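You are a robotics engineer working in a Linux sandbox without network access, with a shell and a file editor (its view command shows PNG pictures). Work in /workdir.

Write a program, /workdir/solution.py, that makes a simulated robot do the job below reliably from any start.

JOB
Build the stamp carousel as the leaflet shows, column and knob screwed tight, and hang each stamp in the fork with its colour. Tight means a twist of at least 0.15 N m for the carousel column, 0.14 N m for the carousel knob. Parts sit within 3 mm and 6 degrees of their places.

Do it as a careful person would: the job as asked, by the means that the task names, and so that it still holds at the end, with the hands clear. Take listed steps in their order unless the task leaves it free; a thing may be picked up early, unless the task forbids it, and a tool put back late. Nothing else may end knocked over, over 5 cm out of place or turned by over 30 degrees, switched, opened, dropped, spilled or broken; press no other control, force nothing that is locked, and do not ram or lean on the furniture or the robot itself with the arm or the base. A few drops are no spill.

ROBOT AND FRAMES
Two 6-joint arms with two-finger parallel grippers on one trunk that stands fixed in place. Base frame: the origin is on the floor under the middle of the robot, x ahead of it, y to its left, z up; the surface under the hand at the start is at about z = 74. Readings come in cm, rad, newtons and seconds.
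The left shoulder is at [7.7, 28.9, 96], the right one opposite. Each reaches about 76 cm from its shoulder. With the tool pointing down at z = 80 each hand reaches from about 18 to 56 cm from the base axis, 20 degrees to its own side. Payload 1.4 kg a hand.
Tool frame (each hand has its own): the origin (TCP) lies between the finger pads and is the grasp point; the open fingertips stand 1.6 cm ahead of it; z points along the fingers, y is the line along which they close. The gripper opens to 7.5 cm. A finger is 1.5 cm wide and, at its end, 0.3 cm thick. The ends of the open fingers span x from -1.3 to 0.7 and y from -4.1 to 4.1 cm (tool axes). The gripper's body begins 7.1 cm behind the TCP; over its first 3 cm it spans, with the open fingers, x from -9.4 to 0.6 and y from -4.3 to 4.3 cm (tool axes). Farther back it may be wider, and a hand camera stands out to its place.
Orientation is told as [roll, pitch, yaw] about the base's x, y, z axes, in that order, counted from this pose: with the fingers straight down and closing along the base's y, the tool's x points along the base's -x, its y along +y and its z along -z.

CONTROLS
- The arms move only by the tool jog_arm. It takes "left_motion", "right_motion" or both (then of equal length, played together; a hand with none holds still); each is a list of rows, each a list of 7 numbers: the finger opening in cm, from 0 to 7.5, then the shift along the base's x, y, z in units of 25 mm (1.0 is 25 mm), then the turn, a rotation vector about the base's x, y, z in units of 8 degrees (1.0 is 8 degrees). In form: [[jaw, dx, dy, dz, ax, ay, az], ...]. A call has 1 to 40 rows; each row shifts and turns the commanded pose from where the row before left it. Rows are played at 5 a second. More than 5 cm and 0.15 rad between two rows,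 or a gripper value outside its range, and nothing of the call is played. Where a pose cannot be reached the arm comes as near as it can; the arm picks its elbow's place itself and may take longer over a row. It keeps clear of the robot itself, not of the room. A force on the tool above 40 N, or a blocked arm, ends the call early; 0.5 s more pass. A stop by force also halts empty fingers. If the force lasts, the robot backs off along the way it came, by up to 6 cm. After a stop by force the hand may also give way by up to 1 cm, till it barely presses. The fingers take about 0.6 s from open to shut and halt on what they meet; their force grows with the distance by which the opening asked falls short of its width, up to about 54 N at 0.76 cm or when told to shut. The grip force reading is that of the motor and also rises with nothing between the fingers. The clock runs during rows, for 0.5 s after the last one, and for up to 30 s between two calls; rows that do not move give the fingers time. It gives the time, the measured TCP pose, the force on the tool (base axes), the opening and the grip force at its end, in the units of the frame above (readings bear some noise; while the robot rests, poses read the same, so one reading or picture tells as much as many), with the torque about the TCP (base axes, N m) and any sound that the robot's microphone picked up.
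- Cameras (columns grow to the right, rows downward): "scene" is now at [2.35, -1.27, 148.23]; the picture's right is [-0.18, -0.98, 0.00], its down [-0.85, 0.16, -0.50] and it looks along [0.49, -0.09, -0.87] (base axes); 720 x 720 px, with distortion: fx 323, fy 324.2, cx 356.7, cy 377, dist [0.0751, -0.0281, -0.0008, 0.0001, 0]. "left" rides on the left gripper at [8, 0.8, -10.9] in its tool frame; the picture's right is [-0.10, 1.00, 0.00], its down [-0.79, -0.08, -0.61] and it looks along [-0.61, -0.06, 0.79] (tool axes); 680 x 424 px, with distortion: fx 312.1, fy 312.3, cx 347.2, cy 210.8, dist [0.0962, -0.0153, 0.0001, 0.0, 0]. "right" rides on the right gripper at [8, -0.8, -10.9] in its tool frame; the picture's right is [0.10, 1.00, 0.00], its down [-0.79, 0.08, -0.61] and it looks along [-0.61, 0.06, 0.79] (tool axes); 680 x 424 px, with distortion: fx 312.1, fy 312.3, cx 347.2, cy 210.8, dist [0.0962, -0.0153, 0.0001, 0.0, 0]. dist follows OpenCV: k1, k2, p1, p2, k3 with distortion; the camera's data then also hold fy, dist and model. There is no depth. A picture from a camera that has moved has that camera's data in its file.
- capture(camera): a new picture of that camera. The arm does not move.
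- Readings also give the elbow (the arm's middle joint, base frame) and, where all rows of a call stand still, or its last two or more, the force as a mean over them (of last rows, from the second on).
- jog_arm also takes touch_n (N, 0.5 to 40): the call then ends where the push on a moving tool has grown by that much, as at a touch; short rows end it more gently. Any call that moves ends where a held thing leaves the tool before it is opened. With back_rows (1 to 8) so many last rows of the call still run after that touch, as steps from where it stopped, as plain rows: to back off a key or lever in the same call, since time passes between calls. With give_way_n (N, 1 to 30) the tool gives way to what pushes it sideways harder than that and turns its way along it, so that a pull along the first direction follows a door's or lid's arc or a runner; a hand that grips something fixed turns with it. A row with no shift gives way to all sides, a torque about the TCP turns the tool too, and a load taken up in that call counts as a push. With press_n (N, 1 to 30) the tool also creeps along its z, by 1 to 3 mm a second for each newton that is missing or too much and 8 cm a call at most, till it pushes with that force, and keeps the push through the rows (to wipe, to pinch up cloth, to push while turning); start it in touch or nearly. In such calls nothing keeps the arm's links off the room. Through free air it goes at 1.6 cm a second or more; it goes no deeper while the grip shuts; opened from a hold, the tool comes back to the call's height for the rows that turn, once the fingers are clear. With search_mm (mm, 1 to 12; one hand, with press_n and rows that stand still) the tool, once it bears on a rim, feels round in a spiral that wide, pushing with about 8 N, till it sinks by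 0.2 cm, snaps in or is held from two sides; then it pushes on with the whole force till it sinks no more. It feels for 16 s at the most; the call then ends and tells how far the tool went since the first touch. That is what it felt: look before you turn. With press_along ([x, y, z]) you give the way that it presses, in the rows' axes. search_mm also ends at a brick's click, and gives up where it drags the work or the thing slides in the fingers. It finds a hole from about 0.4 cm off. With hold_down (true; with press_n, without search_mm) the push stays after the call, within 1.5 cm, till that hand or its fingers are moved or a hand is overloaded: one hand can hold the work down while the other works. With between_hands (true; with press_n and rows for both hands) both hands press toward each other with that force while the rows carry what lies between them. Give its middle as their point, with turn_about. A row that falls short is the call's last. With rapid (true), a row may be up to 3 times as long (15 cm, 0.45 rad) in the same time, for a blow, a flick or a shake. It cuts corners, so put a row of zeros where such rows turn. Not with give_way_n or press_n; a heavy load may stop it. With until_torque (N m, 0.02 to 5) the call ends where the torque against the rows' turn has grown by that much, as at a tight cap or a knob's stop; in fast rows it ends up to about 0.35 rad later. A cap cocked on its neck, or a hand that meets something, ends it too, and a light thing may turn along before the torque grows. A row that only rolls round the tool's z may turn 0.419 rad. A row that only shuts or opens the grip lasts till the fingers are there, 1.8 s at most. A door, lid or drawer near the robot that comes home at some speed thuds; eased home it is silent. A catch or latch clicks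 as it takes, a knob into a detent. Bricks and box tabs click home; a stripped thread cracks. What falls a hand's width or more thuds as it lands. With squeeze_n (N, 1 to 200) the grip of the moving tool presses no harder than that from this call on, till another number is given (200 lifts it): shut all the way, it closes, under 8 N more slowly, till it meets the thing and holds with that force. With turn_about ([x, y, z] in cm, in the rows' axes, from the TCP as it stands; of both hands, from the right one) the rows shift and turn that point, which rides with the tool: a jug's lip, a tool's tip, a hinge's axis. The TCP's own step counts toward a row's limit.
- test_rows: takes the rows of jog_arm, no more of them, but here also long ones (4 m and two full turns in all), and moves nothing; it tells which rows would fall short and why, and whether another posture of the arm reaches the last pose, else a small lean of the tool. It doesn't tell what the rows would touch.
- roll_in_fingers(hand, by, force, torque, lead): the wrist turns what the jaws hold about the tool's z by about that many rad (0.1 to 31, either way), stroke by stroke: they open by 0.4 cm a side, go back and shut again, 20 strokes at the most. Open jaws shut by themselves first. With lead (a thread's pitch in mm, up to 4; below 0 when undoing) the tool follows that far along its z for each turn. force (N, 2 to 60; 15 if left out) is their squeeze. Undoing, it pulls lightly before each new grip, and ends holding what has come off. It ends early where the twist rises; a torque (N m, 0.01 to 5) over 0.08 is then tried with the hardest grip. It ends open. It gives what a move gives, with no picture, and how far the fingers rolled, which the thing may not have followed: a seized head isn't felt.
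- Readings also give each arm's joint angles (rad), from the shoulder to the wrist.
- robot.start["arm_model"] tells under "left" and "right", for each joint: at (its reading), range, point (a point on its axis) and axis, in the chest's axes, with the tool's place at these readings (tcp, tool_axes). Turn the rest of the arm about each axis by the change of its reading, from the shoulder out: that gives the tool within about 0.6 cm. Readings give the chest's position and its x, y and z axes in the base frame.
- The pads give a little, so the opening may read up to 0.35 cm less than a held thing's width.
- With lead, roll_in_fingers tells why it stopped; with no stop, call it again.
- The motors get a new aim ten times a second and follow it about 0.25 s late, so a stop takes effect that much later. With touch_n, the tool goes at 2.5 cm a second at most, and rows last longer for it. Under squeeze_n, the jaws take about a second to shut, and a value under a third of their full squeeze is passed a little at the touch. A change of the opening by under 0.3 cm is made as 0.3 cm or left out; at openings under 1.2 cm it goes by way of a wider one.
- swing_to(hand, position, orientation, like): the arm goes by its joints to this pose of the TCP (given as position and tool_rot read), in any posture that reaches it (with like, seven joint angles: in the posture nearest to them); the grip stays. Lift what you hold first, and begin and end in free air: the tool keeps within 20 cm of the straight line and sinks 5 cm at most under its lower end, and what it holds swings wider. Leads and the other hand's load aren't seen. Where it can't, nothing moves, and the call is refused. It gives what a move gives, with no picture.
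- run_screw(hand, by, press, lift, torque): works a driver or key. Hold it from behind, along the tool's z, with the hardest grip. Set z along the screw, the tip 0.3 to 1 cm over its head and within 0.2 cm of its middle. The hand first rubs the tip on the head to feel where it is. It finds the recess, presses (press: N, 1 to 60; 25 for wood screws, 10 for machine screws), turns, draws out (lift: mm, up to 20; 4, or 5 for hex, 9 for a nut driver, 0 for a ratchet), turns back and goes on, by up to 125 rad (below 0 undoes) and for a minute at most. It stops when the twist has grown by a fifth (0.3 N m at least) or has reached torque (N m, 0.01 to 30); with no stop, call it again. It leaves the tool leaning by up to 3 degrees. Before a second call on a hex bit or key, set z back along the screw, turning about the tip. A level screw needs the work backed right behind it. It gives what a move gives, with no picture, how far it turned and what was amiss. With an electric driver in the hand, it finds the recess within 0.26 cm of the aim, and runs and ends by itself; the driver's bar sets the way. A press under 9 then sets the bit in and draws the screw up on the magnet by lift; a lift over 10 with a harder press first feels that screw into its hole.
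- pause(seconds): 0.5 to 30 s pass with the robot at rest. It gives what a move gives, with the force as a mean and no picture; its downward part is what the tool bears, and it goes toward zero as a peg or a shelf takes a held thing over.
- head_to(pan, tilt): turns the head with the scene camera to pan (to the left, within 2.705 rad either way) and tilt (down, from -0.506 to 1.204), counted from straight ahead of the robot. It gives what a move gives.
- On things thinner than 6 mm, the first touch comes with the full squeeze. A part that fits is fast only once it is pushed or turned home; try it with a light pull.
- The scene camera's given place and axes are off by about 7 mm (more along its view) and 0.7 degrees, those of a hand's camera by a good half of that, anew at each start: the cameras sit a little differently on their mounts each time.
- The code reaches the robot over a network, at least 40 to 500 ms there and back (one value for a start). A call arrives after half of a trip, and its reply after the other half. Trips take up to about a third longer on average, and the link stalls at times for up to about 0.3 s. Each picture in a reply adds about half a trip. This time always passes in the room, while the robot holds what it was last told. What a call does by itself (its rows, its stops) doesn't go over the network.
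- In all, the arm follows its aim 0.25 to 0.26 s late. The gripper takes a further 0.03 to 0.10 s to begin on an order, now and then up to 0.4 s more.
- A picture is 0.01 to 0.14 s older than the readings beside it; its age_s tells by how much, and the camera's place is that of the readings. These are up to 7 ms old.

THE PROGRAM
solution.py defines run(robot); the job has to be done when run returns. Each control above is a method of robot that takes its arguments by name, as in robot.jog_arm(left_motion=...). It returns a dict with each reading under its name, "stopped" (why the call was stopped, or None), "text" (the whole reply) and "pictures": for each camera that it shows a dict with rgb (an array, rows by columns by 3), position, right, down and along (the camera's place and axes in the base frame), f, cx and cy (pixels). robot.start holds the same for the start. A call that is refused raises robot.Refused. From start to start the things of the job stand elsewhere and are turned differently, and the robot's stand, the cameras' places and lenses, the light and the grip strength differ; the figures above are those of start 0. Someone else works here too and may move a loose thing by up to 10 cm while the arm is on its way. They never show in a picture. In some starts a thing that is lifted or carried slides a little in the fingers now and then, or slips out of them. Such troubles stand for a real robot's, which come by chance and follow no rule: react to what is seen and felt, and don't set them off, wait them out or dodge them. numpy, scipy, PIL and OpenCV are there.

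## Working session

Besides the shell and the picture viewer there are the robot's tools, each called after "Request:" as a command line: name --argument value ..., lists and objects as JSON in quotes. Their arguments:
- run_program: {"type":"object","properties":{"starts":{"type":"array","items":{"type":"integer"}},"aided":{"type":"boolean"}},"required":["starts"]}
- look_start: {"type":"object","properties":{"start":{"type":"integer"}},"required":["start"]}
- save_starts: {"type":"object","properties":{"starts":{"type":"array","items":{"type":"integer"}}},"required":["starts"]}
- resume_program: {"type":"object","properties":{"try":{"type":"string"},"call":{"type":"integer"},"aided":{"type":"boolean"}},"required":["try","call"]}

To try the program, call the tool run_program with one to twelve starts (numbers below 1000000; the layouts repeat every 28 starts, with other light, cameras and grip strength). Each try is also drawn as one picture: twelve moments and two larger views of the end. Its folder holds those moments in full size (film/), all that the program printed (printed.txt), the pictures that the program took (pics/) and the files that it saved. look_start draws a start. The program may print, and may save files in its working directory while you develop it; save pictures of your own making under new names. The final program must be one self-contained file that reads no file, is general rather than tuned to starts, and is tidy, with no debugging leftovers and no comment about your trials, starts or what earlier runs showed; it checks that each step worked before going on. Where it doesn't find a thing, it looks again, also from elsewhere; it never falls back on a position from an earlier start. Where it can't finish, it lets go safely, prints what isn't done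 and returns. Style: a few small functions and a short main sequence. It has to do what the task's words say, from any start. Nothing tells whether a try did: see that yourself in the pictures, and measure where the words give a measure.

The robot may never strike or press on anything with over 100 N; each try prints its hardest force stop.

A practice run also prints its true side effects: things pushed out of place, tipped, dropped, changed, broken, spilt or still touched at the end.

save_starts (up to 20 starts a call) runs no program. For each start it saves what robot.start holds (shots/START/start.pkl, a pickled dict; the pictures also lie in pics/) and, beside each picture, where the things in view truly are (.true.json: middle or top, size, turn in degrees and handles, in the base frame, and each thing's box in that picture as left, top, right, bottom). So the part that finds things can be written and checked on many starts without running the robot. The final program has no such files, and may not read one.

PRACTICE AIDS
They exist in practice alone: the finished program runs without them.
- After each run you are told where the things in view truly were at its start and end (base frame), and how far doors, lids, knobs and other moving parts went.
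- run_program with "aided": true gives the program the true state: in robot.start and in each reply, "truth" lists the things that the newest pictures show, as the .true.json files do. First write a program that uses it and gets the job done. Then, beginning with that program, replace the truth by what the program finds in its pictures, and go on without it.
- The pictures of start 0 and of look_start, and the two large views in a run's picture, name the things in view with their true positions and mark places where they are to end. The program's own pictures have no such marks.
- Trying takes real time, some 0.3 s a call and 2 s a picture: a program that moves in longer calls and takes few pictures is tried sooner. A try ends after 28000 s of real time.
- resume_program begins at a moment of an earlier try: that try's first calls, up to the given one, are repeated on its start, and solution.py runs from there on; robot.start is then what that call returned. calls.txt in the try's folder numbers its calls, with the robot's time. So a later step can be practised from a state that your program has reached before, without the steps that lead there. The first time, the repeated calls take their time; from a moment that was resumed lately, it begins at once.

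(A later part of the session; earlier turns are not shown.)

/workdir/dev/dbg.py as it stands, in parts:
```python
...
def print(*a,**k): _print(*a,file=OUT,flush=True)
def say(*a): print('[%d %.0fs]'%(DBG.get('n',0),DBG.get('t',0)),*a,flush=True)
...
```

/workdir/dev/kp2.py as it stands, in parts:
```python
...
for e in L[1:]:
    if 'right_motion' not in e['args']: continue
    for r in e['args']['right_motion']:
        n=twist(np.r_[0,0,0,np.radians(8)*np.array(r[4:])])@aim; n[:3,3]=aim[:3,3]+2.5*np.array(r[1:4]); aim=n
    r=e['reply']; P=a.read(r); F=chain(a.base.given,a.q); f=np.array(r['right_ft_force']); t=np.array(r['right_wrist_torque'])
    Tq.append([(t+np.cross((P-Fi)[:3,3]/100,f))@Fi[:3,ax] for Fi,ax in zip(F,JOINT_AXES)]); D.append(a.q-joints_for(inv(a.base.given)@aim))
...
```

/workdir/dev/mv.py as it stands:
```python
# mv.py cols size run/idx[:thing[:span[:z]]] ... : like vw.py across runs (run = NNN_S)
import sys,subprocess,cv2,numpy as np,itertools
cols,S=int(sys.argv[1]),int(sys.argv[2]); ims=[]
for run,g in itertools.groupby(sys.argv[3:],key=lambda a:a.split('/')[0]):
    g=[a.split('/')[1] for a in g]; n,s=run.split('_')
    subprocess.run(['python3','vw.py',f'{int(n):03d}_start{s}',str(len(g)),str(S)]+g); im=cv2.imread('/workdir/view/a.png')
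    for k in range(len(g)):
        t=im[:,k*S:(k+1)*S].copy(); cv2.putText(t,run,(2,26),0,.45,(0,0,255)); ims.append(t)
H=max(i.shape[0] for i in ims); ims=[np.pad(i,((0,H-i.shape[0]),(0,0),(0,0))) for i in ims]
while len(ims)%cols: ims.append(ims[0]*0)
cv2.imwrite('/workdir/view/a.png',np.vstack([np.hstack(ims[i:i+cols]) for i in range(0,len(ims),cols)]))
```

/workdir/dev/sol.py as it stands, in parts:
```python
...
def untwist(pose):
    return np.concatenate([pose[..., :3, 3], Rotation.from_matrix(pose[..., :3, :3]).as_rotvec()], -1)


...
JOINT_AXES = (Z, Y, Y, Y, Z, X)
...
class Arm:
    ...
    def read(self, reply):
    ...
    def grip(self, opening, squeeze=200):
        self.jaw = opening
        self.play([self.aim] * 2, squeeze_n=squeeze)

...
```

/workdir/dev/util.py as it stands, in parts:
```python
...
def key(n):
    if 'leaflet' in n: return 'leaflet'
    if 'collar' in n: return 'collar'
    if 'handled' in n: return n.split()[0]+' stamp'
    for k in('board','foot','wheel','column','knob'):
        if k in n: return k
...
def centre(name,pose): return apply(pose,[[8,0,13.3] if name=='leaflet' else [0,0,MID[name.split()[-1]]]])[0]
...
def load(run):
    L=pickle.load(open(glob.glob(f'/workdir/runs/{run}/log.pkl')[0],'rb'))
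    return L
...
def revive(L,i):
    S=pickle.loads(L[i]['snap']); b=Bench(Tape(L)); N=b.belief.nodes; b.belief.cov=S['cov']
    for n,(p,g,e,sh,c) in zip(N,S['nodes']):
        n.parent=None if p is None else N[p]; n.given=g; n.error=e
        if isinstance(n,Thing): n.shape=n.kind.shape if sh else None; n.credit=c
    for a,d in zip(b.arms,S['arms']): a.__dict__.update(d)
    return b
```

```bash
cd /workdir/dev; cat > t4.py <<'EOF'
from util import *
for s,I in ((4,(242,244,252)),(6,(250,255,257,260,262))):
    L=load(f'019_start{s}')
    for i in I:
        if 'right_position' in L[i]['reply']: r=L[i]['reply']; print(s,i,r['right_position'],np.degrees(r['right_tool_rot']).round(),np.degrees(L[i]['steer'][2]).round() if 'steer' in L[i] else '')
for s in range(10):
    L=load(f'019_start{s}'); b=revive(L,len(L)-1)
    print(s,[(np.degrees([untwist(l.error)[3+ax] for l,ax in zip(a.links,JOINT_AXES)])[3:].round().tolist(),np.degrees(a.bias[1:4]).round(1).tolist()) for a in b.arms])
EOF
python3 t4.py; python3 lg.py 019_start6 246 263 knob | grep LOOK | cut -c1-100; python3 mv.py 4 310 19_4/243:knob:14 19_4/245:knob:10 19_4/253:knob:10 19_6/258:knob:10 19_3/54 19_3/57 19_3/91:column:20 19_3/98:column:20
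```

```text
4 242 [58.49, -9.81, 79.4] [  4. -24.  21.] [ 20.  64. -41.  43.   5.  -1.]
4 244 [60.96, -8.62, 76.55] [  4. -25.  20.] [ 20.  77. -59.  48.   4.  -0.]
4 252 [61.07, -8.76, 80.23] [  3. -25.  21.] [ 20.  76. -65.  54.   4.  -0.]
6 250 [26.34, -36.14, 97.37] [-2. -0. 15.] [-10.  -6.  21.  73.  -2. -25.]
6 257 [63.1, -14.59, 76.7] [ -1. -31.  50.] 
6 260 [63.4, -14.83, 82.07] [ -2. -32.  50.] [ 12.  68. -52.  47.  17. -33.]
6 262 [64.12, -14.72, 86.66] [ -3. -33.  51.] [ 12.  71. -69.  59.  17. -33.]
0 [([-1.0, 0.0, 2.0], [0.1, 0.1, 0.2]), ([1.0, 1.0, -3.0], [4.0, -8.7, 8.7])]
1 [([2.0, 0.0, -1.0], [0.2, 0.2, 0.1]), ([1.0, 1.0, -0.0], [0.0, 0.5, -0.0])]
2 [([4.0, -1.0, 1.0], [0.1, 0.5, 0.1]), ([-2.0, -1.0, -3.0], [2.1, -1.7, -2.8])]
3 [([2.0, -0.0, 0.0], [0.1, 0.3, -0.0]), ([1.0, -0.0, -5.0], [0.2, 0.2, -0.2])]
4 [([-1.0, -1.0, 0.0], [0.3, 0.0, 0.2]), ([-4.0, 0.0, 5.0], [0.2, 0.2, -0.0])]
5 [([-0.0, -0.0, -1.0], [-0.2, 0.4, 0.1]), ([-0.0, 1.0, 0.0], [-0.3, -0.4, 2.1])]
6 [([-3.0, 2.0, -2.0], [0.2, 0.1, 0.1]), ([1.0, 1.0, 0.0], [0.2, -0.2, 0.4])]
7 [([-0.0, 1.0, 1.0], [0.1, 0.3, 0.1]), ([0.0, 0.0, 3.0], [1.5, 0.9, -1.6])]
8 [([-3.0, -1.0, 0.0], [0.1, 0.2, -0.0]), ([1.0, 0.0, 1.0], [0.2, -0.3, 0.4])]
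9 [([-1.0, 0.0, -2.0], [0.1, -0.0, 0.2]), ([-1.0, -1.0, -2.0], [-0.5, 1.4, -1.0])]
247 LOOK l knob:.70/.5 |kno [63.4,-14.9,75.6] t0 e[.56,.13,.0] t0
248 LOOK r knob:.95/1.0 |kno [63.4,-14.9,75.6] t0 e[.56,.13,.0] t0
251 LOOK s knob:.82/1.0 |kno [63.4,-14.9,75.6] t0 e[.56,.13,-.0] t0
253 LOOK r knob:.76/1.0 |kno [63.4,-14.9,75.6] t0 e[.56,.12,-.0] t0
255 LOOK r knob:.45/1.0 |kno [63.4,-14.9,75.6] t0 e[.56,.12,-.0] t0
259 LOOK r knob:.82/.6 |kno [63.5,-14.8,78.6] t0 e[.48,-.06,.08] t0Traceback (most recent call last):
  File "/workdir/dev/vw.py", line 5, in <module>
    a=a.split(':'); e=L[int(a[0])]; c=e['args']['camera']; est=e['est']; b.head.given=est['cam']
                                      ~~~~~~~~~^^^^^^^^^^
KeyError: 'camera'
Traceback (most recent call last):
  File "/workdir/dev/vw.py", line 5, in <module>
    a=a.split(':'); e=L[int(a[0])]; c=e['args']['camera']; est=e['est']; b.head.given=est['cam']
                                      ~~~~~~~~~^^^^^^^^^^
KeyError: 'camera'
Traceback (most recent call last):
  File "/workdir/dev/mv.py", line 8, in <module>
    t=im[:,k*S:(k+1)*S].copy(); cv2.putText(t,run,(2,26),0,.45,(0,0,255)); ims.append(t)
                                ~~~~~~~~~~~^^^^^^^^^^^^^^^^^^^^^^^^^^^^^^
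cv2.error: OpenCV(4.12.0) :-1: error: (-5:Bad argument) in function 'putText'
> Overload resolution failed:
>  - Layout of the output array img is incompatible with cv::Mat
>  - Expected Ptr<cv::UMat> for argument 'img'
```

```bash
cd /workdir/dev; cat x3.py | head -60; tail -25 ../runs/017_start0/printed.txt | cut -c1-160; python3 mv.py 4 310 19_4/243:knob:14 19_4/253:knob:10 19_3/48:column:40 19_3/98:column:20
```

```text
def pecks(bench,arm,part,base,mouth,n):
    rng=np.random.default_rng(1)
    for i in range(n):
        d=rng.normal(size=2)*.2*(i%3>0)
        arm.straight(over(part,base,mouth+.5),pace=.5)
        if i%6==0: check_hold(bench,arm,part); bench.look(bench.other(arm))
        arm.straight(over(part,base,mouth+.5,*d),over(part,base,mouth+.1,*d),pace=.3); a=place_on(part,base)
        arm.straight(over(part,base,mouth-.8,*d),pace=.3); b=place_on(part,base); c=''
        if i>=10:
            ring=np.arange(0,8*np.pi,.4); reach=.45*np.sin(ring/8)
            arm.drive(arm.solve(over(part,base,b[Z]-.35,d[0]+reach*np.cos(ring),d[1]+reach*np.sin(ring)),-.05),.3)
            arm.straight(over(part,base,mouth-.8,*d),pace=.3); c=place_on(part,base)
        say(d,a,b,c)
        if a[Z]<mouth-.15: break
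def run(robot):
    bench = restore(robot); T=bench.things; foot,col,knob=T['foot'],T['column'],T['knob']; arm=bench.right; o=bench.left
    if col.parent is arm.tool:
        o.grip(WIDE); foot.loosen(NUDGE); check_hold(bench,arm,col); bench.look(o); say(place_on(col,foot),tr('column','foot'))
        pecks(bench,arm,col,foot,STUD,21)
    else:
        arm,base,mouth,seat=bring(bench,knob,True)
        pecks(bench,arm,knob,col,COLUMN,15)
        global bring_
        b0=bring; l0=let_go
        def lg(*a):
            for sq,ld in((22,-2),(28,-4),(35,-8),(200,-12)):
                arm.grip(0,sq); arm.load=ld; swivel(arm,col.pose,over(knob,col,SPINDLE),1,.3); bench.look(o); say(sq,arm.torque,arm.q[5],tr('knob','foot'))
            l0(*a)
        arm.straight(over(knob,col,mouth+.5),pace=.5); globals().update(bring=lambda *a,**k:(arm,base,mouth,seat),let_go=lg,THREAD=.75)
        screw_on(bench,knob)
[38 597s] [0. 0.] [-0.01  0.05 13.52] [-0.08  0.02 13.35] 
[41 603s] [ 0.07 -0.26] [ 0.05 -0.13 13.55] [ 0.02  0.03 13.41] 
[44 610s] [0.18 0.09] [ 0.04  0.11 13.41] [ 0.1   0.11 13.39] 
[45 612s] > screw_on knob
[142 878s] 22 0.31 -0.42706075434441315 knob [29.3, -3.4, 90.0] y88 t0 foot [29.3, -3.4, 75.7] y-66 t0
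[145 882s] 28 0.49 -0.2719028783083317 knob [29.3, -3.4, 90.0] y88 t0 foot [29.3, -3.4, 75.7] y-66 t0
[148 885s] 35 0.53 -0.11659739931006041 knob [29.3, -3.4, 90.0] y88 t0 foot [29.3, -3.4, 75.7] y-66 t0
[151 889s] 200 0.94 -0.0006071831196467633 knob [29.3, -3.4, 90.0] y87 t0 foot [29.3, -3.4, 75.7] y-67 t0
[156 894s] real 577 cpu 12 pics 39Traceback (most recent call last):
  File "/workdir/dev/vw.py", line 5, in <module>
    a=a.split(':'); e=L[int(a[0])]; c=e['args']['camera']; est=e['est']; b.head.given=est['cam']
                                      ~~~~~~~~~^^^^^^^^^^
KeyError: 'camera'
```

View /workdir/view/a.png

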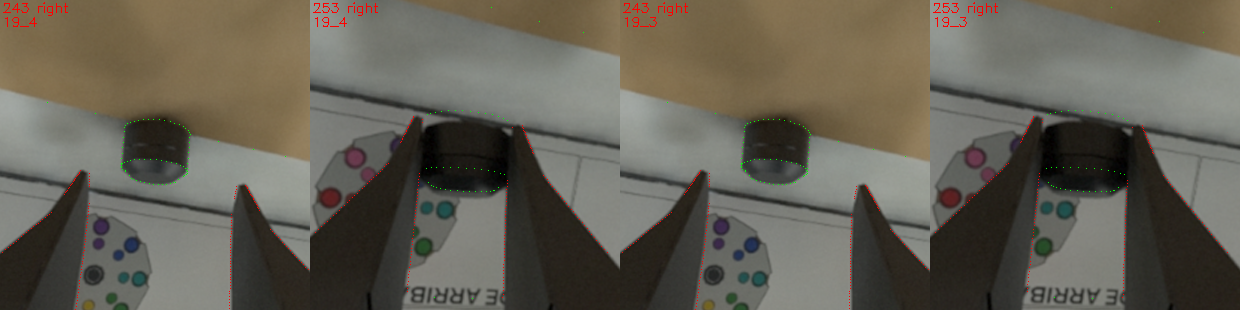

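```bash
cd /workdir/dev; cat > ev.py <<'EOF'
# ev.py run... : things that moved while not believed held, and slides in the fingers (aided runs)
from util import *
for run in sys.argv[1:]:
    L=load(run); last={}; out=[]; held={}
    for i,e in enumerate(L):
        if 'est' not in e: continue
        for n,(P,par) in e['est']['things'].items():
            c=[t for t in e['reply'].get('truth',[]) if key(t['name'])==key(n.replace('stamp','handled'))]
            if not c or n in('board','leaflet') or 'collar' in n and len(c)<2: continue
            t=min(c,key=lambda t:norm(centre(n,P)-t['centre'])); p=np.array(t['centre'])
            d={s:(inv(a[1])@[*p,1])[:3] for s,a in e['est']['arms'].items()}; s=min(d,key=lambda s:norm(d[s])); near=norm(d[s])<7 and e['est']['arms'][s][2]<3.1
            if n in last:
                j,p0,near0,d0=last[n]
                if not near and not near0 and norm(p-p0)>1 and p0[2]<83: out.append(f'{n.split()[0]} moved {norm(p-p0):.0f} @{j}-{i}')
                if near and near0 and norm(d[s]-d0)>.45: out.append(f'{n.split()[0]} slid {(d[s]-d0).round(1)} @{j}-{i}')
            last[n]=(i,p,near,d[s])
    print(run,'; '.join(out))
EOF
python3 ev.py 019_start{0,1,2,3,4,5,6,7,8,9}
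```

```text
019_start0 column slid [-0.6 -0.3 -0. ] @36-41; knob slid [-0.1 -0.6 -0.1] @243-248; red slid [-0.5 -0.2  0.2] @373-375; red slid [ 0.5  0.1 -0.1] @383-387; blue slid [ 0.7  0.2 -2.3] @588-590
019_start1 foot moved 1 @144-150; first slid [ 0.3 -0.4 -0. ] @162-166; wheel slid [0.  0.5 0. ] @199-203; knob slid [0.9 0.3 0. ] @286-291; red slid [0.  0.5 0. ] @414-416; yellow slid [ 0.1  0.5 -0. ] @458-460; green slid [-0.3  0.7  0. ] @478-480; teal slid [-0.3  0.5 -0.1] @503-505
019_start2 column slid [-1.1 -0.5 -0.1] @54-59; foot moved 1 @166-173; wheel slid [ 0.6 -0.  -0.1] @277-281; knob slid [-1.2 -0.2  0.1] @304-309; red slid [-0.7 -0.1  0.1] @434-436; green slid [-0.3 -0.3  0. ] @500-502; teal slid [-0.7 -0.1  0. ] @564-566; blue slid [-0.1  0.7 -0.4] @583-585; purple slid [-0.3  0.4  0.1] @604-606; pink slid [ 0.6 -0.1 -2.2] @627-629
019_start3 
019_start4 column slid [ 0.4 -1.5  0. ] @38-43; first slid [ 0.3 -0.5 -0. ] @156-160
019_start5 column slid [ 0.9  0.7 -0.1] @38-43; wheel slid [ 0.2  0.2 -0.9] @222-226; knob slid [0.5 0.9 0. ] @262-267; red slid [-0.3  0.6  0. ] @399-401; yellow slid [-0.2  0.4  0.1] @457-459; purple slid [ 0.6 -0.  -0.3] @578-580; purple slid [ 0.7 -0.  -0.1] @580-586
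019_start6 column slid [-0.9 -0.1 -0.1] @51-56; first moved 8 @143-145; first slid [-0.4  0.5  0.1] @155-159
019_start7 column slid [-1.   0.4  0.1] @50-55; knob slid [-0.3  0.3 -0.1] @261-263; knob slid [-0.8 -0.1 -0. ] @280-285; wheel slid [-1.4 -0.4  0.1] @286-292; wheel slid [ 0.2 -0.4 -0.1] @293-299; wheel slid [ 0.4 -0.4  0. ] @300-306
019_start8 foot slid [ 0.2 -0.4 -0.1] @20-22; column slid [-1.7 -0.4 -0.1] @37-42; first slid [-0.6  0.   0.1] @164-168; wheel slid [ 0.5 -0.9 -0.1] @196-200; second moved 22 @221-260; knob slid [-1.3 -1.7  0.1] @277-282
019_start9 column slid [-0.   0.5  0. ] @37-42; knob slid [ 0.2  0.5 -0. ] @276-281; red slid [-0.1  0.6 -0.1] @403-405; yellow slid [-0.2  0.5  0.1] @472-474; teal slid [-0.3  0.4  0. ] @551-553
```

```bash
cd /workdir/dev; python3 - <<'EOF'
s=open('ev.py').read()
s=s.replace("        for n,(P,par) in","""        off=np.median([centre(n,e['est']['things'][n][0])-t['centre'] for t in e['reply'].get('truth',[]) for n in [key(t['name'])] if n in e['est']['things'] and n not in('board','leaflet')] or [[0,0,0]],0)
        for n,(P,par) in""").replace("[*p,1]","[*p+off,1]").replace(">.45",">.35")
open('ev.py','w').write(s)
EOF
python3 ev.py 019_start{0,1,2,3,4,5,6,7,8,9}; python3 lg.py 019_start8 19 30 foot | cut -c1-100;  python3 lg.py 019_start2 160 175 foot,column | cut -c1-150
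```

```text
019_start0 red slid [-0.4 -0.2 -0. ] @376-383; red slid [ 0.4 -0.1 -0.2] @383-387; blue slid [ 1.2 -0.1 -2.5] @588-590
019_start1 foot moved 1 @144-150
019_start2 foot moved 1 @166-173; wheel slid [ 0.7 -0.  -0.1] @277-281; teal slid [-0.1  0.3 -0.1] @564-566; pink slid [ 0.7 -0.2 -2.2] @627-629
019_start3 
019_start4 foot slid [-0.4 -0.1  0.1] @21-23; first slid [ 0.4 -0.1 -0.1] @156-160; wheel slid [-0.5 -0.1  0.1] @183-187
019_start5 wheel slid [ 0.2  0.2 -0.9] @222-226; purple slid [ 0.4 -0.2 -0.1] @580-586
019_start6 column slid [-0.1 -0.3 -0.1] @51-56; first moved 8 @143-145; first slid [-0.4  0.1  0.1] @155-159
019_start7 wheel slid [-1.4 -0.4  0.1] @286-292; wheel slid [ 0.2 -0.4 -0.2] @293-299; wheel slid [ 0.4 -0.4  0. ] @300-306
019_start8 second moved 22 @221-260
019_start9 
19 48s l 8 50.8,11.2,81.2 g0.7 F4,-2,-9 T-0.02   
20 LOOK l foot:.99/.7 |foo [50.9,11.1,78.9] t1 e[.58,-.8,.02] t0
21 53s l 17 29.4,-1.7,80.8 g0.7 F0,0,-11 T0.01   
22 LOOK l foot:1.11/.7 |foo [29.2,-2.2,78.4] t1 e[.6,-.91,-.0] t0
23 56s l 11 29.3,-1.2,78.1 g0.7 F0,0,-6 T0.04   
24 57s l 1 29.2,-1.1,78.0 g0.7 F2,0,-3 T0.03   
25 59s l 2 29.2,-1.1,78.0 g3.2 F0,0,0 T0.02   
26 61s l 7 28.6,-0.3,82.7 g3.2 F1,0,0 T-0.03   
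27 LOOK l foot:.86/.8 |foo [29.1,-1.5,75.7] t0 e[.62,-.9,-.0] t0
28 66s l 15 26.4,36.5,97.2 g3.2 F-1,1,-1 T0.02   
29 LOOK s foot:.90/1.0 |foo [29.1,-1.5,75.7] t0 e[.61,-.9,-.0] t0
160 326s r 2 29.0,-3.9,84.3 g2.4 F0,0,2 T0.00   
161 330s r 15 28.7,-3.9,84.4 g2.5 F1,1,2 T0.20   
162 331s r 1 28.7,-3.8,84.4 g2.5 F1,1,0 T0.11   
163 332s r 2 28.7,-3.9,84.4 g4.9 F0,1,0 T0.01   
164 336s r 15 29.1,-3.9,84.5 g4.9 F2,1,0 T-0.03   
165 LOOK r foot:1.00/.6 colu:.81/1.0 |foo [28.9,-3.4,75.7] t0 e[.78,.32,-.0] t0 |col [28.9,-3.4,83.0] t0 e[.77,.33,.1] t0
166 LOOK l foot:.99/.8 colu:1.08/.4 |foo [28.9,-3.4,75.7] t0 e[.78,.33,-.0] t0 |col [28.9,-3.4,83.0] t0 e[.77,.34,.09] t0
167 337s r 1 28.9,-3.8,84.2 g4.9 F0,0,1 T0.04   
168 339s r 2 28.9,-3.8,84.0 g2.4 F0,-1,4 T0.05   
169 343s r 15 28.2,-3.7,84.1 g2.4 F-2,-2,1 T0.18   
170 344s r 1 28.1,-3.7,84.1 g2.4 F0,0,-1 T0.12   
171 345s r 2 28.2,-3.7,84.1 g4.9 F0,0,0 T0.01   
172 348s r 14 28.9,-3.8,84.2 g4.9 F1,0,0 T-0.03   
173 LOOK r foot:.38/.7 colu:.04/.9 SEAR:foot=0 |foo [28.4,-2.5,75.7] t0 e[1.28,-.57,-.0] t0 |col [28.4,-2.5,83.0] t0 e[1.28,-.57,.04] t0
174 LOOK l foot:.44/.8 colu:1.01/.4 foot:.97/.8 SEAR:foot=1 |foo [28.4,-2.5,75.7] t0 e[.7,.4,-.0] t0 |col [28.4,-2.5,83.0] t0 e[.68,.39,.58] t0
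```

```bash
cd /workdir/dev; cat > tq.py <<'EOF'
# tq.py run... : the last strokes of each screwing
from util import *
import re
for run in sys.argv[1:]:
    L=load(run); S=[(int(a),n) for a,n in re.findall(r'\[(\d+) \d+s\] > (?:screw_on|slip_on|hang) (\w+)',open(f'/workdir/runs/{run}/say.txt').read())]+[(len(L),'')]
    for (a,n),(b,_) in zip(S,S[1:]):
        if n not in('column','knob'): continue
        o=[]; sq=0; k=0
        for i in range(a,b):
            e=L[i]; r=e['reply']; sq=e['args'].get('squeeze_n',sq) if e['args'].get('right_motion',[[1]])[0][0]==0 else sq
            if 'drive' in e and e['steer'][0]=='right' and e['args']['right_motion'][0][0]==0 and sq<200: o.append('%d:%.2f/%d'%(sq,r['right_wrist_torque'][2],r['right_ft_force'][2])); k+=1
            if 'truth' in r and e['args'].get('camera')=='left':
                Y_={key(t['name']):t['yaw'] for t in r['truth']}
                if 'foot' in Y_ and n in Y_: o.append('[f%d %d]'%(Y_['foot'],(Y_[n]-Y_['foot' if n=='column' else 'column'])%360))
        print(run[4:],n,k,' '.join(o[-9:]).replace('0.','.'))
EOF
python3 tq.py 019_start{0,1,2,4,5,6,7,8,9}
```

```text
start0 column 23 [f-72 210] 19:.11/2 19:.14/0 19:.18/0 [f-72 132] 23:.23/1 [f-72 131] 27:.36/1 [f-83 132]
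start0 knob 30 19:.03/1 19:.06/4 19:.05/3 [f-83 169] 19:.09/5 19:.24/3 [f-83 43] 23:.38/3 [f-83 43]
start1 column 21 19:.05/1 19:.09/0 [f-111 160] 19:.15/0 [f-111 94] 23:.25/0 [f-111 80] 27:.30/2 [f-127 80]
start1 knob 29 19:.05/0 [f-128 195] 19:.06/0 19:.05/0 19:.03/0 [f-128 327] 19:.04/2 19:.43/0 [f-128 217]
start2 column 26 31:.23/1 [f-81 55] 35:.20/2 [f-83 55] 39:.18/1 [f-100 55] 43:.07/1 43:.36/0 [f-106 55]
start2 knob 30 19:.06/0 19:.09/0 19:.04/0 [f-106 243] 19:.04/1 19:.20/0 [f-106 120] 23:.34/0 [f-106 120]
start4 column 20 [f-109 168] 19:.07/0 19:.06/1 19:.02/0 [f-109 296] 19:.20/0 [f-109 236] 23:.31/0 [f-110 222]
start4 knob 0 
start5 column 23 [f-111 277] 19:.24/0 [f-111 216] 23:.08/-1 23:.23/-1 [f-111 206] 27:.13/0 27:.37/0 [f-112 206]
start5 knob 30 19:.03/0 19:.03/1 19:.04/0 [f-112 20] 19:.04/1 19:.17/1 [f-112 255] 23:.29/0 [f-112 254]
start6 column 21 19:.06/0 19:.03/0 19:.05/0 [f-126 230] 19:.06/0 19:.23/0 [f-126 152] 23:.33/0 [f-130 153]
start6 knob 0 
start7 column 21 19:.04/0 19:.05/0 19:.03/0 [f-58 254] 19:.25/0 [f-58 190] 23:.10/0 23:.29/0 [f-59 183]
start7 knob 3 [f-59 56] [f-59 58] [f-59 58] [f-59 60] 19:.04/7 19:.03/6 19:.04/10 [f-59 183]
start7 knob 0 [f-59 183]Traceback (most recent call last):
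  File "/workdir/dev/tq.py", line 13, in <module>
    Y_={key(t['name']):t['yaw'] for t in r['truth']}
                       ~^^^^^^^
KeyError: 'yaw'
```

```bash
cd /workdir; ls; wc -l src/*
```

```text
dev
pics
runs
shots
solution.py
src
start0
view
  264 src/a_geo.py
  278 src/b_see.py
  260 src/c_arm.py
  168 src/d_bench.py
  371 src/e_job.py
 1341 total
```

```bash
cd /workdir; cat src/a_geo.py
```

```text
"""Builds the stamp carousel and hangs each stamp in the fork of its colour.

One Kalman filter holds the errors of both arms, of the three cameras and of every thing's pose.
It is fed by fitting the things' outlines to the pictures; all moves are planned on what it holds.
Lengths are in cm, angles in rad, and a pose is a 4 x 4 matrix or a stack of them.
"""
from collections import namedtuple
from functools import cached_property, lru_cache

import cv2
import numpy as np
from numpy.linalg import inv, norm
from scipy.spatial import ConvexHull, cKDTree
from scipy.spatial.transform import Rotation

X, Y, Z = 0, 1, 2
EYE = np.eye(4)
UP = np.array([0., 0., 1.])
TABLE = 74.0
RANDOM = np.random.default_rng(0)


# ---------------------------------------------------------------- geometry

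def shift(x=0., y=0., z=0.):
    offset = np.stack(np.broadcast_arrays(x, y, z), -1)
    pose = np.tile(EYE, offset.shape[:-1] + (1, 1))
    pose[..., :3, 3] = offset
    return pose


def turn(axis, angle):
    pose = np.tile(EYE, np.shape(angle) + (1, 1))
    i, j = (axis + 1) % 3, (axis + 2) % 3
    pose[..., i, i] = pose[..., j, j] = np.cos(angle)
    pose[..., j, i] = np.sin(angle)
    pose[..., i, j] = -np.sin(angle)
    return pose


def twist(step):
    """The pose that a shift and a rotation vector, six numbers in all, stand for."""
    pose = shift(*step[..., :3].T)
    pose[..., :3, :3] = Rotation.from_rotvec(step[..., 3:]).as_matrix()
    return pose


def untwist(pose):
    return np.concatenate([pose[..., :3, 3], Rotation.from_matrix(pose[..., :3, :3]).as_rotvec()], -1)


def adjoint(pose):
    """Carries a small twist from the frame of the pose to the base frame."""
    matrix = np.kron(np.eye(2), pose[:3, :3])
    matrix[:3, 3:] = np.cross(pose[:3, 3], pose[:3, :3].T).T
    return matrix


def apply(pose, points):
    return np.asarray(points, float) @ np.swapaxes(pose[..., :3, :3], -1, -2) + pose[..., None, :3, 3]


def unit(vectors):
    return vectors / np.maximum(norm(vectors, axis=-1, keepdims=True), 1e-9)


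def circle(count):
    return np.arange(count) * 2 * np.pi / count


def tilt(pose):
    return np.arccos(np.clip(pose[..., Z, Z], -1, 1))


def upright(pose):
    """The turn about z that comes nearest to the pose."""
    return turn(Z, np.arctan2(pose[Y, X], pose[X, X]))


def grid(*axes):
    return np.stack(np.meshgrid(*axes, indexing="ij"), -1).reshape(-1, len(axes)).astype(float)


# ---------------------------------------------------------------- shapes

class Shape:
    """Edges to look for in pictures, and convex solids that hide things and must not be hit."""

    def __init__(self):
        self.edges = np.zeros((0, 4, 3))  # point, tangent and the normals of the two faces that meet there
        self.solids = []
        self.skin = np.zeros((0, 3))

    def edge(self, points, tangents, one, other, crease=False):
        """An edge shows where just one of its faces does; a crease shows with its second face."""
        self.edges = np.vstack([self.edges, np.stack(
            np.broadcast_arrays(points, tangents, -other if crease else one, other), 1)])

    def line(self, corners, one=UP, other=-UP, step=0.25):
        corners = np.array(corners, float)
        for a, b in zip(corners, corners[1:]):
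            count = int(np.clip(round(norm(b - a) / step), 1, 40))
            self.edge(a + (b - a) * (np.arange(count)[:, None] + 0.5) / count, unit(b - a), one, other)
        return self

    def solid(self, corners, step=0.4):
        hull = ConvexHull(corners)
        middle = corners.mean(0)
        radius = norm(corners - middle, axis=1).max()
        self.solids.append((np.unique(hull.equations.round(5), axis=0), middle, radius))
        shares = np.linspace(0, 1, int(3 * radius / step) + 2)
        a, b = grid(shares, shares).T
        points = (np.c_[a * b, a * (1 - b), 1 - a] @ corners[hull.simplices]).reshape(-1, 3)
        points = np.vstack([corners, points])
        self.skin = np.vstack([self.skin, points[np.unique((points / step).round(), axis=0, return_index=True)[1]]])
        return self

    def lathe(self, profile, creases=(), at=(0, 0, 0)):
        """A body of revolution, from its (radius, height) profile."""
        def swept(pair, angles):
            return np.c_[pair[0] * np.cos(angles), pair[0] * np.sin(angles), pair[1] + 0 * angles]

        profile = np.array(profile, float)
        slopes = unit(np.diff(profile, axis=0))
        normals = slopes[:, ::-1] * [1, -1]
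        for i in range(1, len(profile) - 1):
            ring = circle(int(8 + 22 * profile[i, 0]))
            self.edge(at + swept(profile[i], ring), swept([1, 0], ring + np.pi / 2),
                      swept(normals[i - 1], ring), swept(normals[i], ring), i in creases)
        ring = circle(40)
        for low, high, slope, normal in zip(profile, profile[1:], slopes, normals):
            if slope[1] > 0:
                count = round(norm(high - low) / 0.25)
                for k in range(count):
                    self.edge(swept(low + (high - low) * (k + 0.5) / count, ring), swept(slope, ring),
                              swept(normal, ring - ring[1] / 2), swept(normal, ring + ring[1] / 2))
                self.solid(np.vstack([swept(low, ring[::2]), swept(high, ring[::2])]))
        return self

    def block(self, half_x, half_y, height, step=0.25):
        corners = np.array([[1, 1, 0], [-1, 1, 0], [-1, -1, 0], [1, -1, 0]]) * [half_x, half_y, 0]
        for a, b in zip(corners, np.roll(corners, -1, 0)):
            side = np.cross(unit(b - a), UP)
            self.line([a, b], side, -UP, step)
            self.line([a + UP * height, b + UP * height], side, UP, step)
            self.line([a, a + UP * height], side, unit(a - b), step)
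        return self.solid(np.vstack([corners, corners + UP * height]), 1.6 * step)

    @cached_property
    def ball(self):
        middle = (self.skin.min(0) + self.skin.max(0)) / 2
        return middle, norm(self.skin - middle, axis=1).max()

    def hides(self, eye, points, grow):
        """Which of the points lie behind the shape, seen from the eye."""
        def near(middle, radius):
            return np.flatnonzero(norm(middle - eye) ** 2 - (rays @ (middle - eye)) ** 2 < (radius + abs(grow)) ** 2)

        hidden = np.zeros(len(points), bool)
        rays = unit(points - eye)
        for planes, middle, radius in self.solids if len(near(*self.ball)) else ():
            which = near(middle, radius)
            there = points[which] @ planes[:, :3].T + planes[:, 3] - grow
            here = eye @ planes[:, :3].T + planes[:, 3] - grow
            crossing = there / np.where(there == here, 1e-9, there - here)
            hidden[which] |= (np.where(there > here, crossing, 0).max(1, initial=0)
                              < np.where(there < here, crossing, 1).min(1, initial=1))
        return hidden


# Colours as shares of the table's; the first eight in their order round the wheel.
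COLOURS = {"red": (.76, .25, .27), "orange": (.97, .54, .28), "yellow": (.94, .83, .27), "green": (.30, .59, .33),
           "teal": (.24, .62, .64), "blue": (.27, .39, .75), "purple": (.51, .32, .69), "pink": (.95, .51, .74),
           "black": (.29, .30, .31), "white": (.90, .93, .97), "steel": (.58, .53, .48),
           "brass": (.70, .55, .22), "shadow": (.20, .13, .04), "wood": (.80, .63, .43), "table": (.9, .9, .9)}
STAMP_COLOURS = list(COLOURS)[:8]
BOARD = (9.0, 38.0, 0.6)  # half depth, half width, height
BOSS, STUD = 2.2, 3.4  # heights on the foot
SHOULDER, SPINDLE, COLUMN = 8.0, 12.7, 13.6  # heights on the column
COLLAR, PLATE, HUB, KNOB = 1.2, 0.31, 2.2, 2.08
CHIN = 4.65  # a stamp hangs by the underside of its head, this far over its sole
DOT, FORK, MOUTH = 4.3, 6.5, 8.33  # radii on the wheel

# paint: spots with their radii and colours; rests: the poses in which it can lie;
# width: its width where it is gripped; floor: how far down on it the fingertips go; weight: in newtons.
Kind = namedtuple("Kind", "shape paint rests width floor weight", defaults=(None, None, .25))


def lying(height, lean=np.pi / 2):
    return list(turn(Z, circle(24)) @ shift(z=height) @ turn(Y, lean))


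def wheel_shape():
    shape = Shape().lathe([(0, PLATE), (1.29, PLATE), (1.29, HUB), (.58, HUB), (0, HUB)], (2, 3))
    prong = np.array([[5.9, .53, PLATE], [7.68, .53, PLATE], [MOUTH, 1.03, PLATE]])
    tooth = np.vstack([prong, apply(turn(Z, np.pi / 4), prong[::-1] * [1, -1, 1])])
    for fork in turn(Z, circle(8)):
        shape.lathe([(1, PLATE), (.8, PLATE), (0, PLATE)], (1,), fork[:3, X] * DOT)
        shape.line(apply(fork, np.vstack([prong[0] * [1, -1, 1], tooth])))
        shape.solid(apply(fork, np.vstack([tooth, tooth * [1, 1, 0]])))
    return shape.solid(apply(turn(Z, circle(16)), [[5.9, 0, 0], [5.9, 0, PLATE]]).reshape(-1, 3))


def leaflet_shape():
    sheet = shift(z=.5) @ turn(Y, .543)
    shape = Shape().solid(apply(sheet, grid((0, .4), (-21, 21), (0, 30.4))), 1.2)
    shape.line(apply(sheet, [(0, 21, 12), (0, 21, 30.4), (0, -21, 30.4), (0, -21, 12)]), step=1)
    for height in (9.4, 17.9):
        shape.line(apply(sheet, [(0, 20, height), (0, -20, height)]), step=2)
    return shape


def catalogue():
    foot = Shape().lathe([(0, 0), (6.18, 0), (6.18, .81), (1.6, 1.6), (1.4, BOSS), (.39, BOSS), (.39, STUD), (0, STUD)])
    column = Shape().lathe([(0, 0), (1.24, 0), (1.24, SHOULDER - .1), (1.14, SHOULDER), (.5, SHOULDER),
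                            (.5, SPINDLE - .1), (.39, SPINDLE), (.39, COLUMN - .1), (.3, COLUMN), (0, COLUMN)], (3, 6, 8))
    collar = Shape().lathe([(0, 0), (1.06, 0), (1.06, COLLAR), (.56, COLLAR), (0, COLLAR)], (2, 3))
    knob = Shape().lathe([(0, 0), (1.46, 0), (1.46, 1.69), (1.03, KNOB), (0, KNOB)], (2,))
    stamp = Shape().block(1.37, 1.37, 1.78).lathe([(0, 1.78), (.78, 1.78), (.45, 2.45), (.45, CHIN), (1.12, CHIN),
                                                   (1.14, 5.63), (.91, 6.19), (0, 6.4)])
    dots = [((DOT * np.cos(a), DOT * np.sin(a), PLATE), .3, colour) for a, colour in zip(circle(8), STAMP_COLOURS)]
    kinds = {
        "board": Kind(Shape().block(*BOARD, .5), [((0, 0, .6), (6, 35, 0), "wood")], [EYE]),
        "leaflet": Kind(leaflet_shape(), [((11.2, 15.3, 19.1), 1, "black")], turn(Z, np.arange(-.24, .25, .06))),
        "foot": Kind(foot, [((0, 0, 1), 3, "black")], [EYE], .78, BOSS + .15, 9.5),
        "wheel": Kind(wheel_shape(), [((0, 0, PLATE), 2.4, "white")] + dots, turn(Z, circle(40)), 2.58, .6, 1.7)}
    for colour in STAMP_COLOURS:
        kinds[colour + " stamp"] = Kind(stamp, [((0, 0, 5.4), .4, colour)],
                                        list(turn(Z, circle(24)[:6])) + lying(1.49, 1.64), 2.28, CHIN)
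    kinds["knob"] = Kind(knob, [((0, 0, 1), .7, "black")],
                         [EYE, shift(z=KNOB) @ turn(Y, np.pi)] + lying(1.46), 2.92, .3)
    kinds["column"] = Kind(column, [((0, 0, 7.2), .8, "steel")], [EYE] + lying(1.24), 2.48, 6.3, 3.3)
    for name in ("first collar", "second collar"):
        kinds[name] = Kind(collar, [((0, 0, .8), .65, "brass"), ((0, 0, COLLAR), .1, "shadow")],
                           [EYE] + lying(1.06), 2.12, .2)
    return kinds


@lru_cache(maxsize=None)
def hand_shape(gap):
    """Fingers, gripper body and camera in the tool frame, with the fingers' outline as that camera sees it."""
    outline = [[(.52, 0, 1.56), (-.11, 0, 1.56)], [(-.62, 0, 1.4), (-1.77, 0, .1), (-3.27, 0, -2.3)],
               [(.62, .263, 1.5), (.81, .442, -.4)], [(.81, .588, -1.3), (.81, 1.757, -4.1)]]
    cuts = [grid((back, .62), (0, thick), (z,))
            for z, back, thick in ((1.6, -.5, .3), (-1, -2.6, .65), (-4.8, -5.5, 2.25), (-7.1, -9.4, 2.25))]
    shape = Shape()
    for finger in (np.diag([1, side, 1, 1]) @ shift(y=gap / 2) for side in (1, -1)):
        for corners in outline:
            shape.line(apply(finger, corners), step=0.1)
        for a, b, step in zip(cuts, cuts[1:], (.6, 1.2, 2)):
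            shape.solid(apply(finger, np.vstack([a, b])), step)
    shape.solid(grid((-9.4, .6), (-4.8, 4.8), (-6.2, -10.1)), 2)
    shape.solid(grid((-7.8, -1), (-3.4, 3.4), (-10.1, -19)), 2.5)
    shape.solid(grid((-1, 7), (-1.3, 1.3), (-11.3, -12.8)), 1.5)
    return shape.solid(grid((7, 10.5), (-2.1, 2.1), (-10.1, -13.6)), 1.5)


def link_shapes():
    """Generous hulls of upper arm, forearm and wrist, each in the frame of its joint."""
    cube = grid(*[(-1, 1)] * 3)
    ends = [[(0, 0, 0), (0, 0, 26.4)], [(0, 0, 0), (6, 0, 6), (24.5, 0, 6)], [(0, 0, 0), (7.4, 0, 0), (7.4, 0, 5)]]
    return [None] + [Shape().solid(np.vstack([4 * cube + end for end in link]), 3.5) for link in ends] + [None, None]
```

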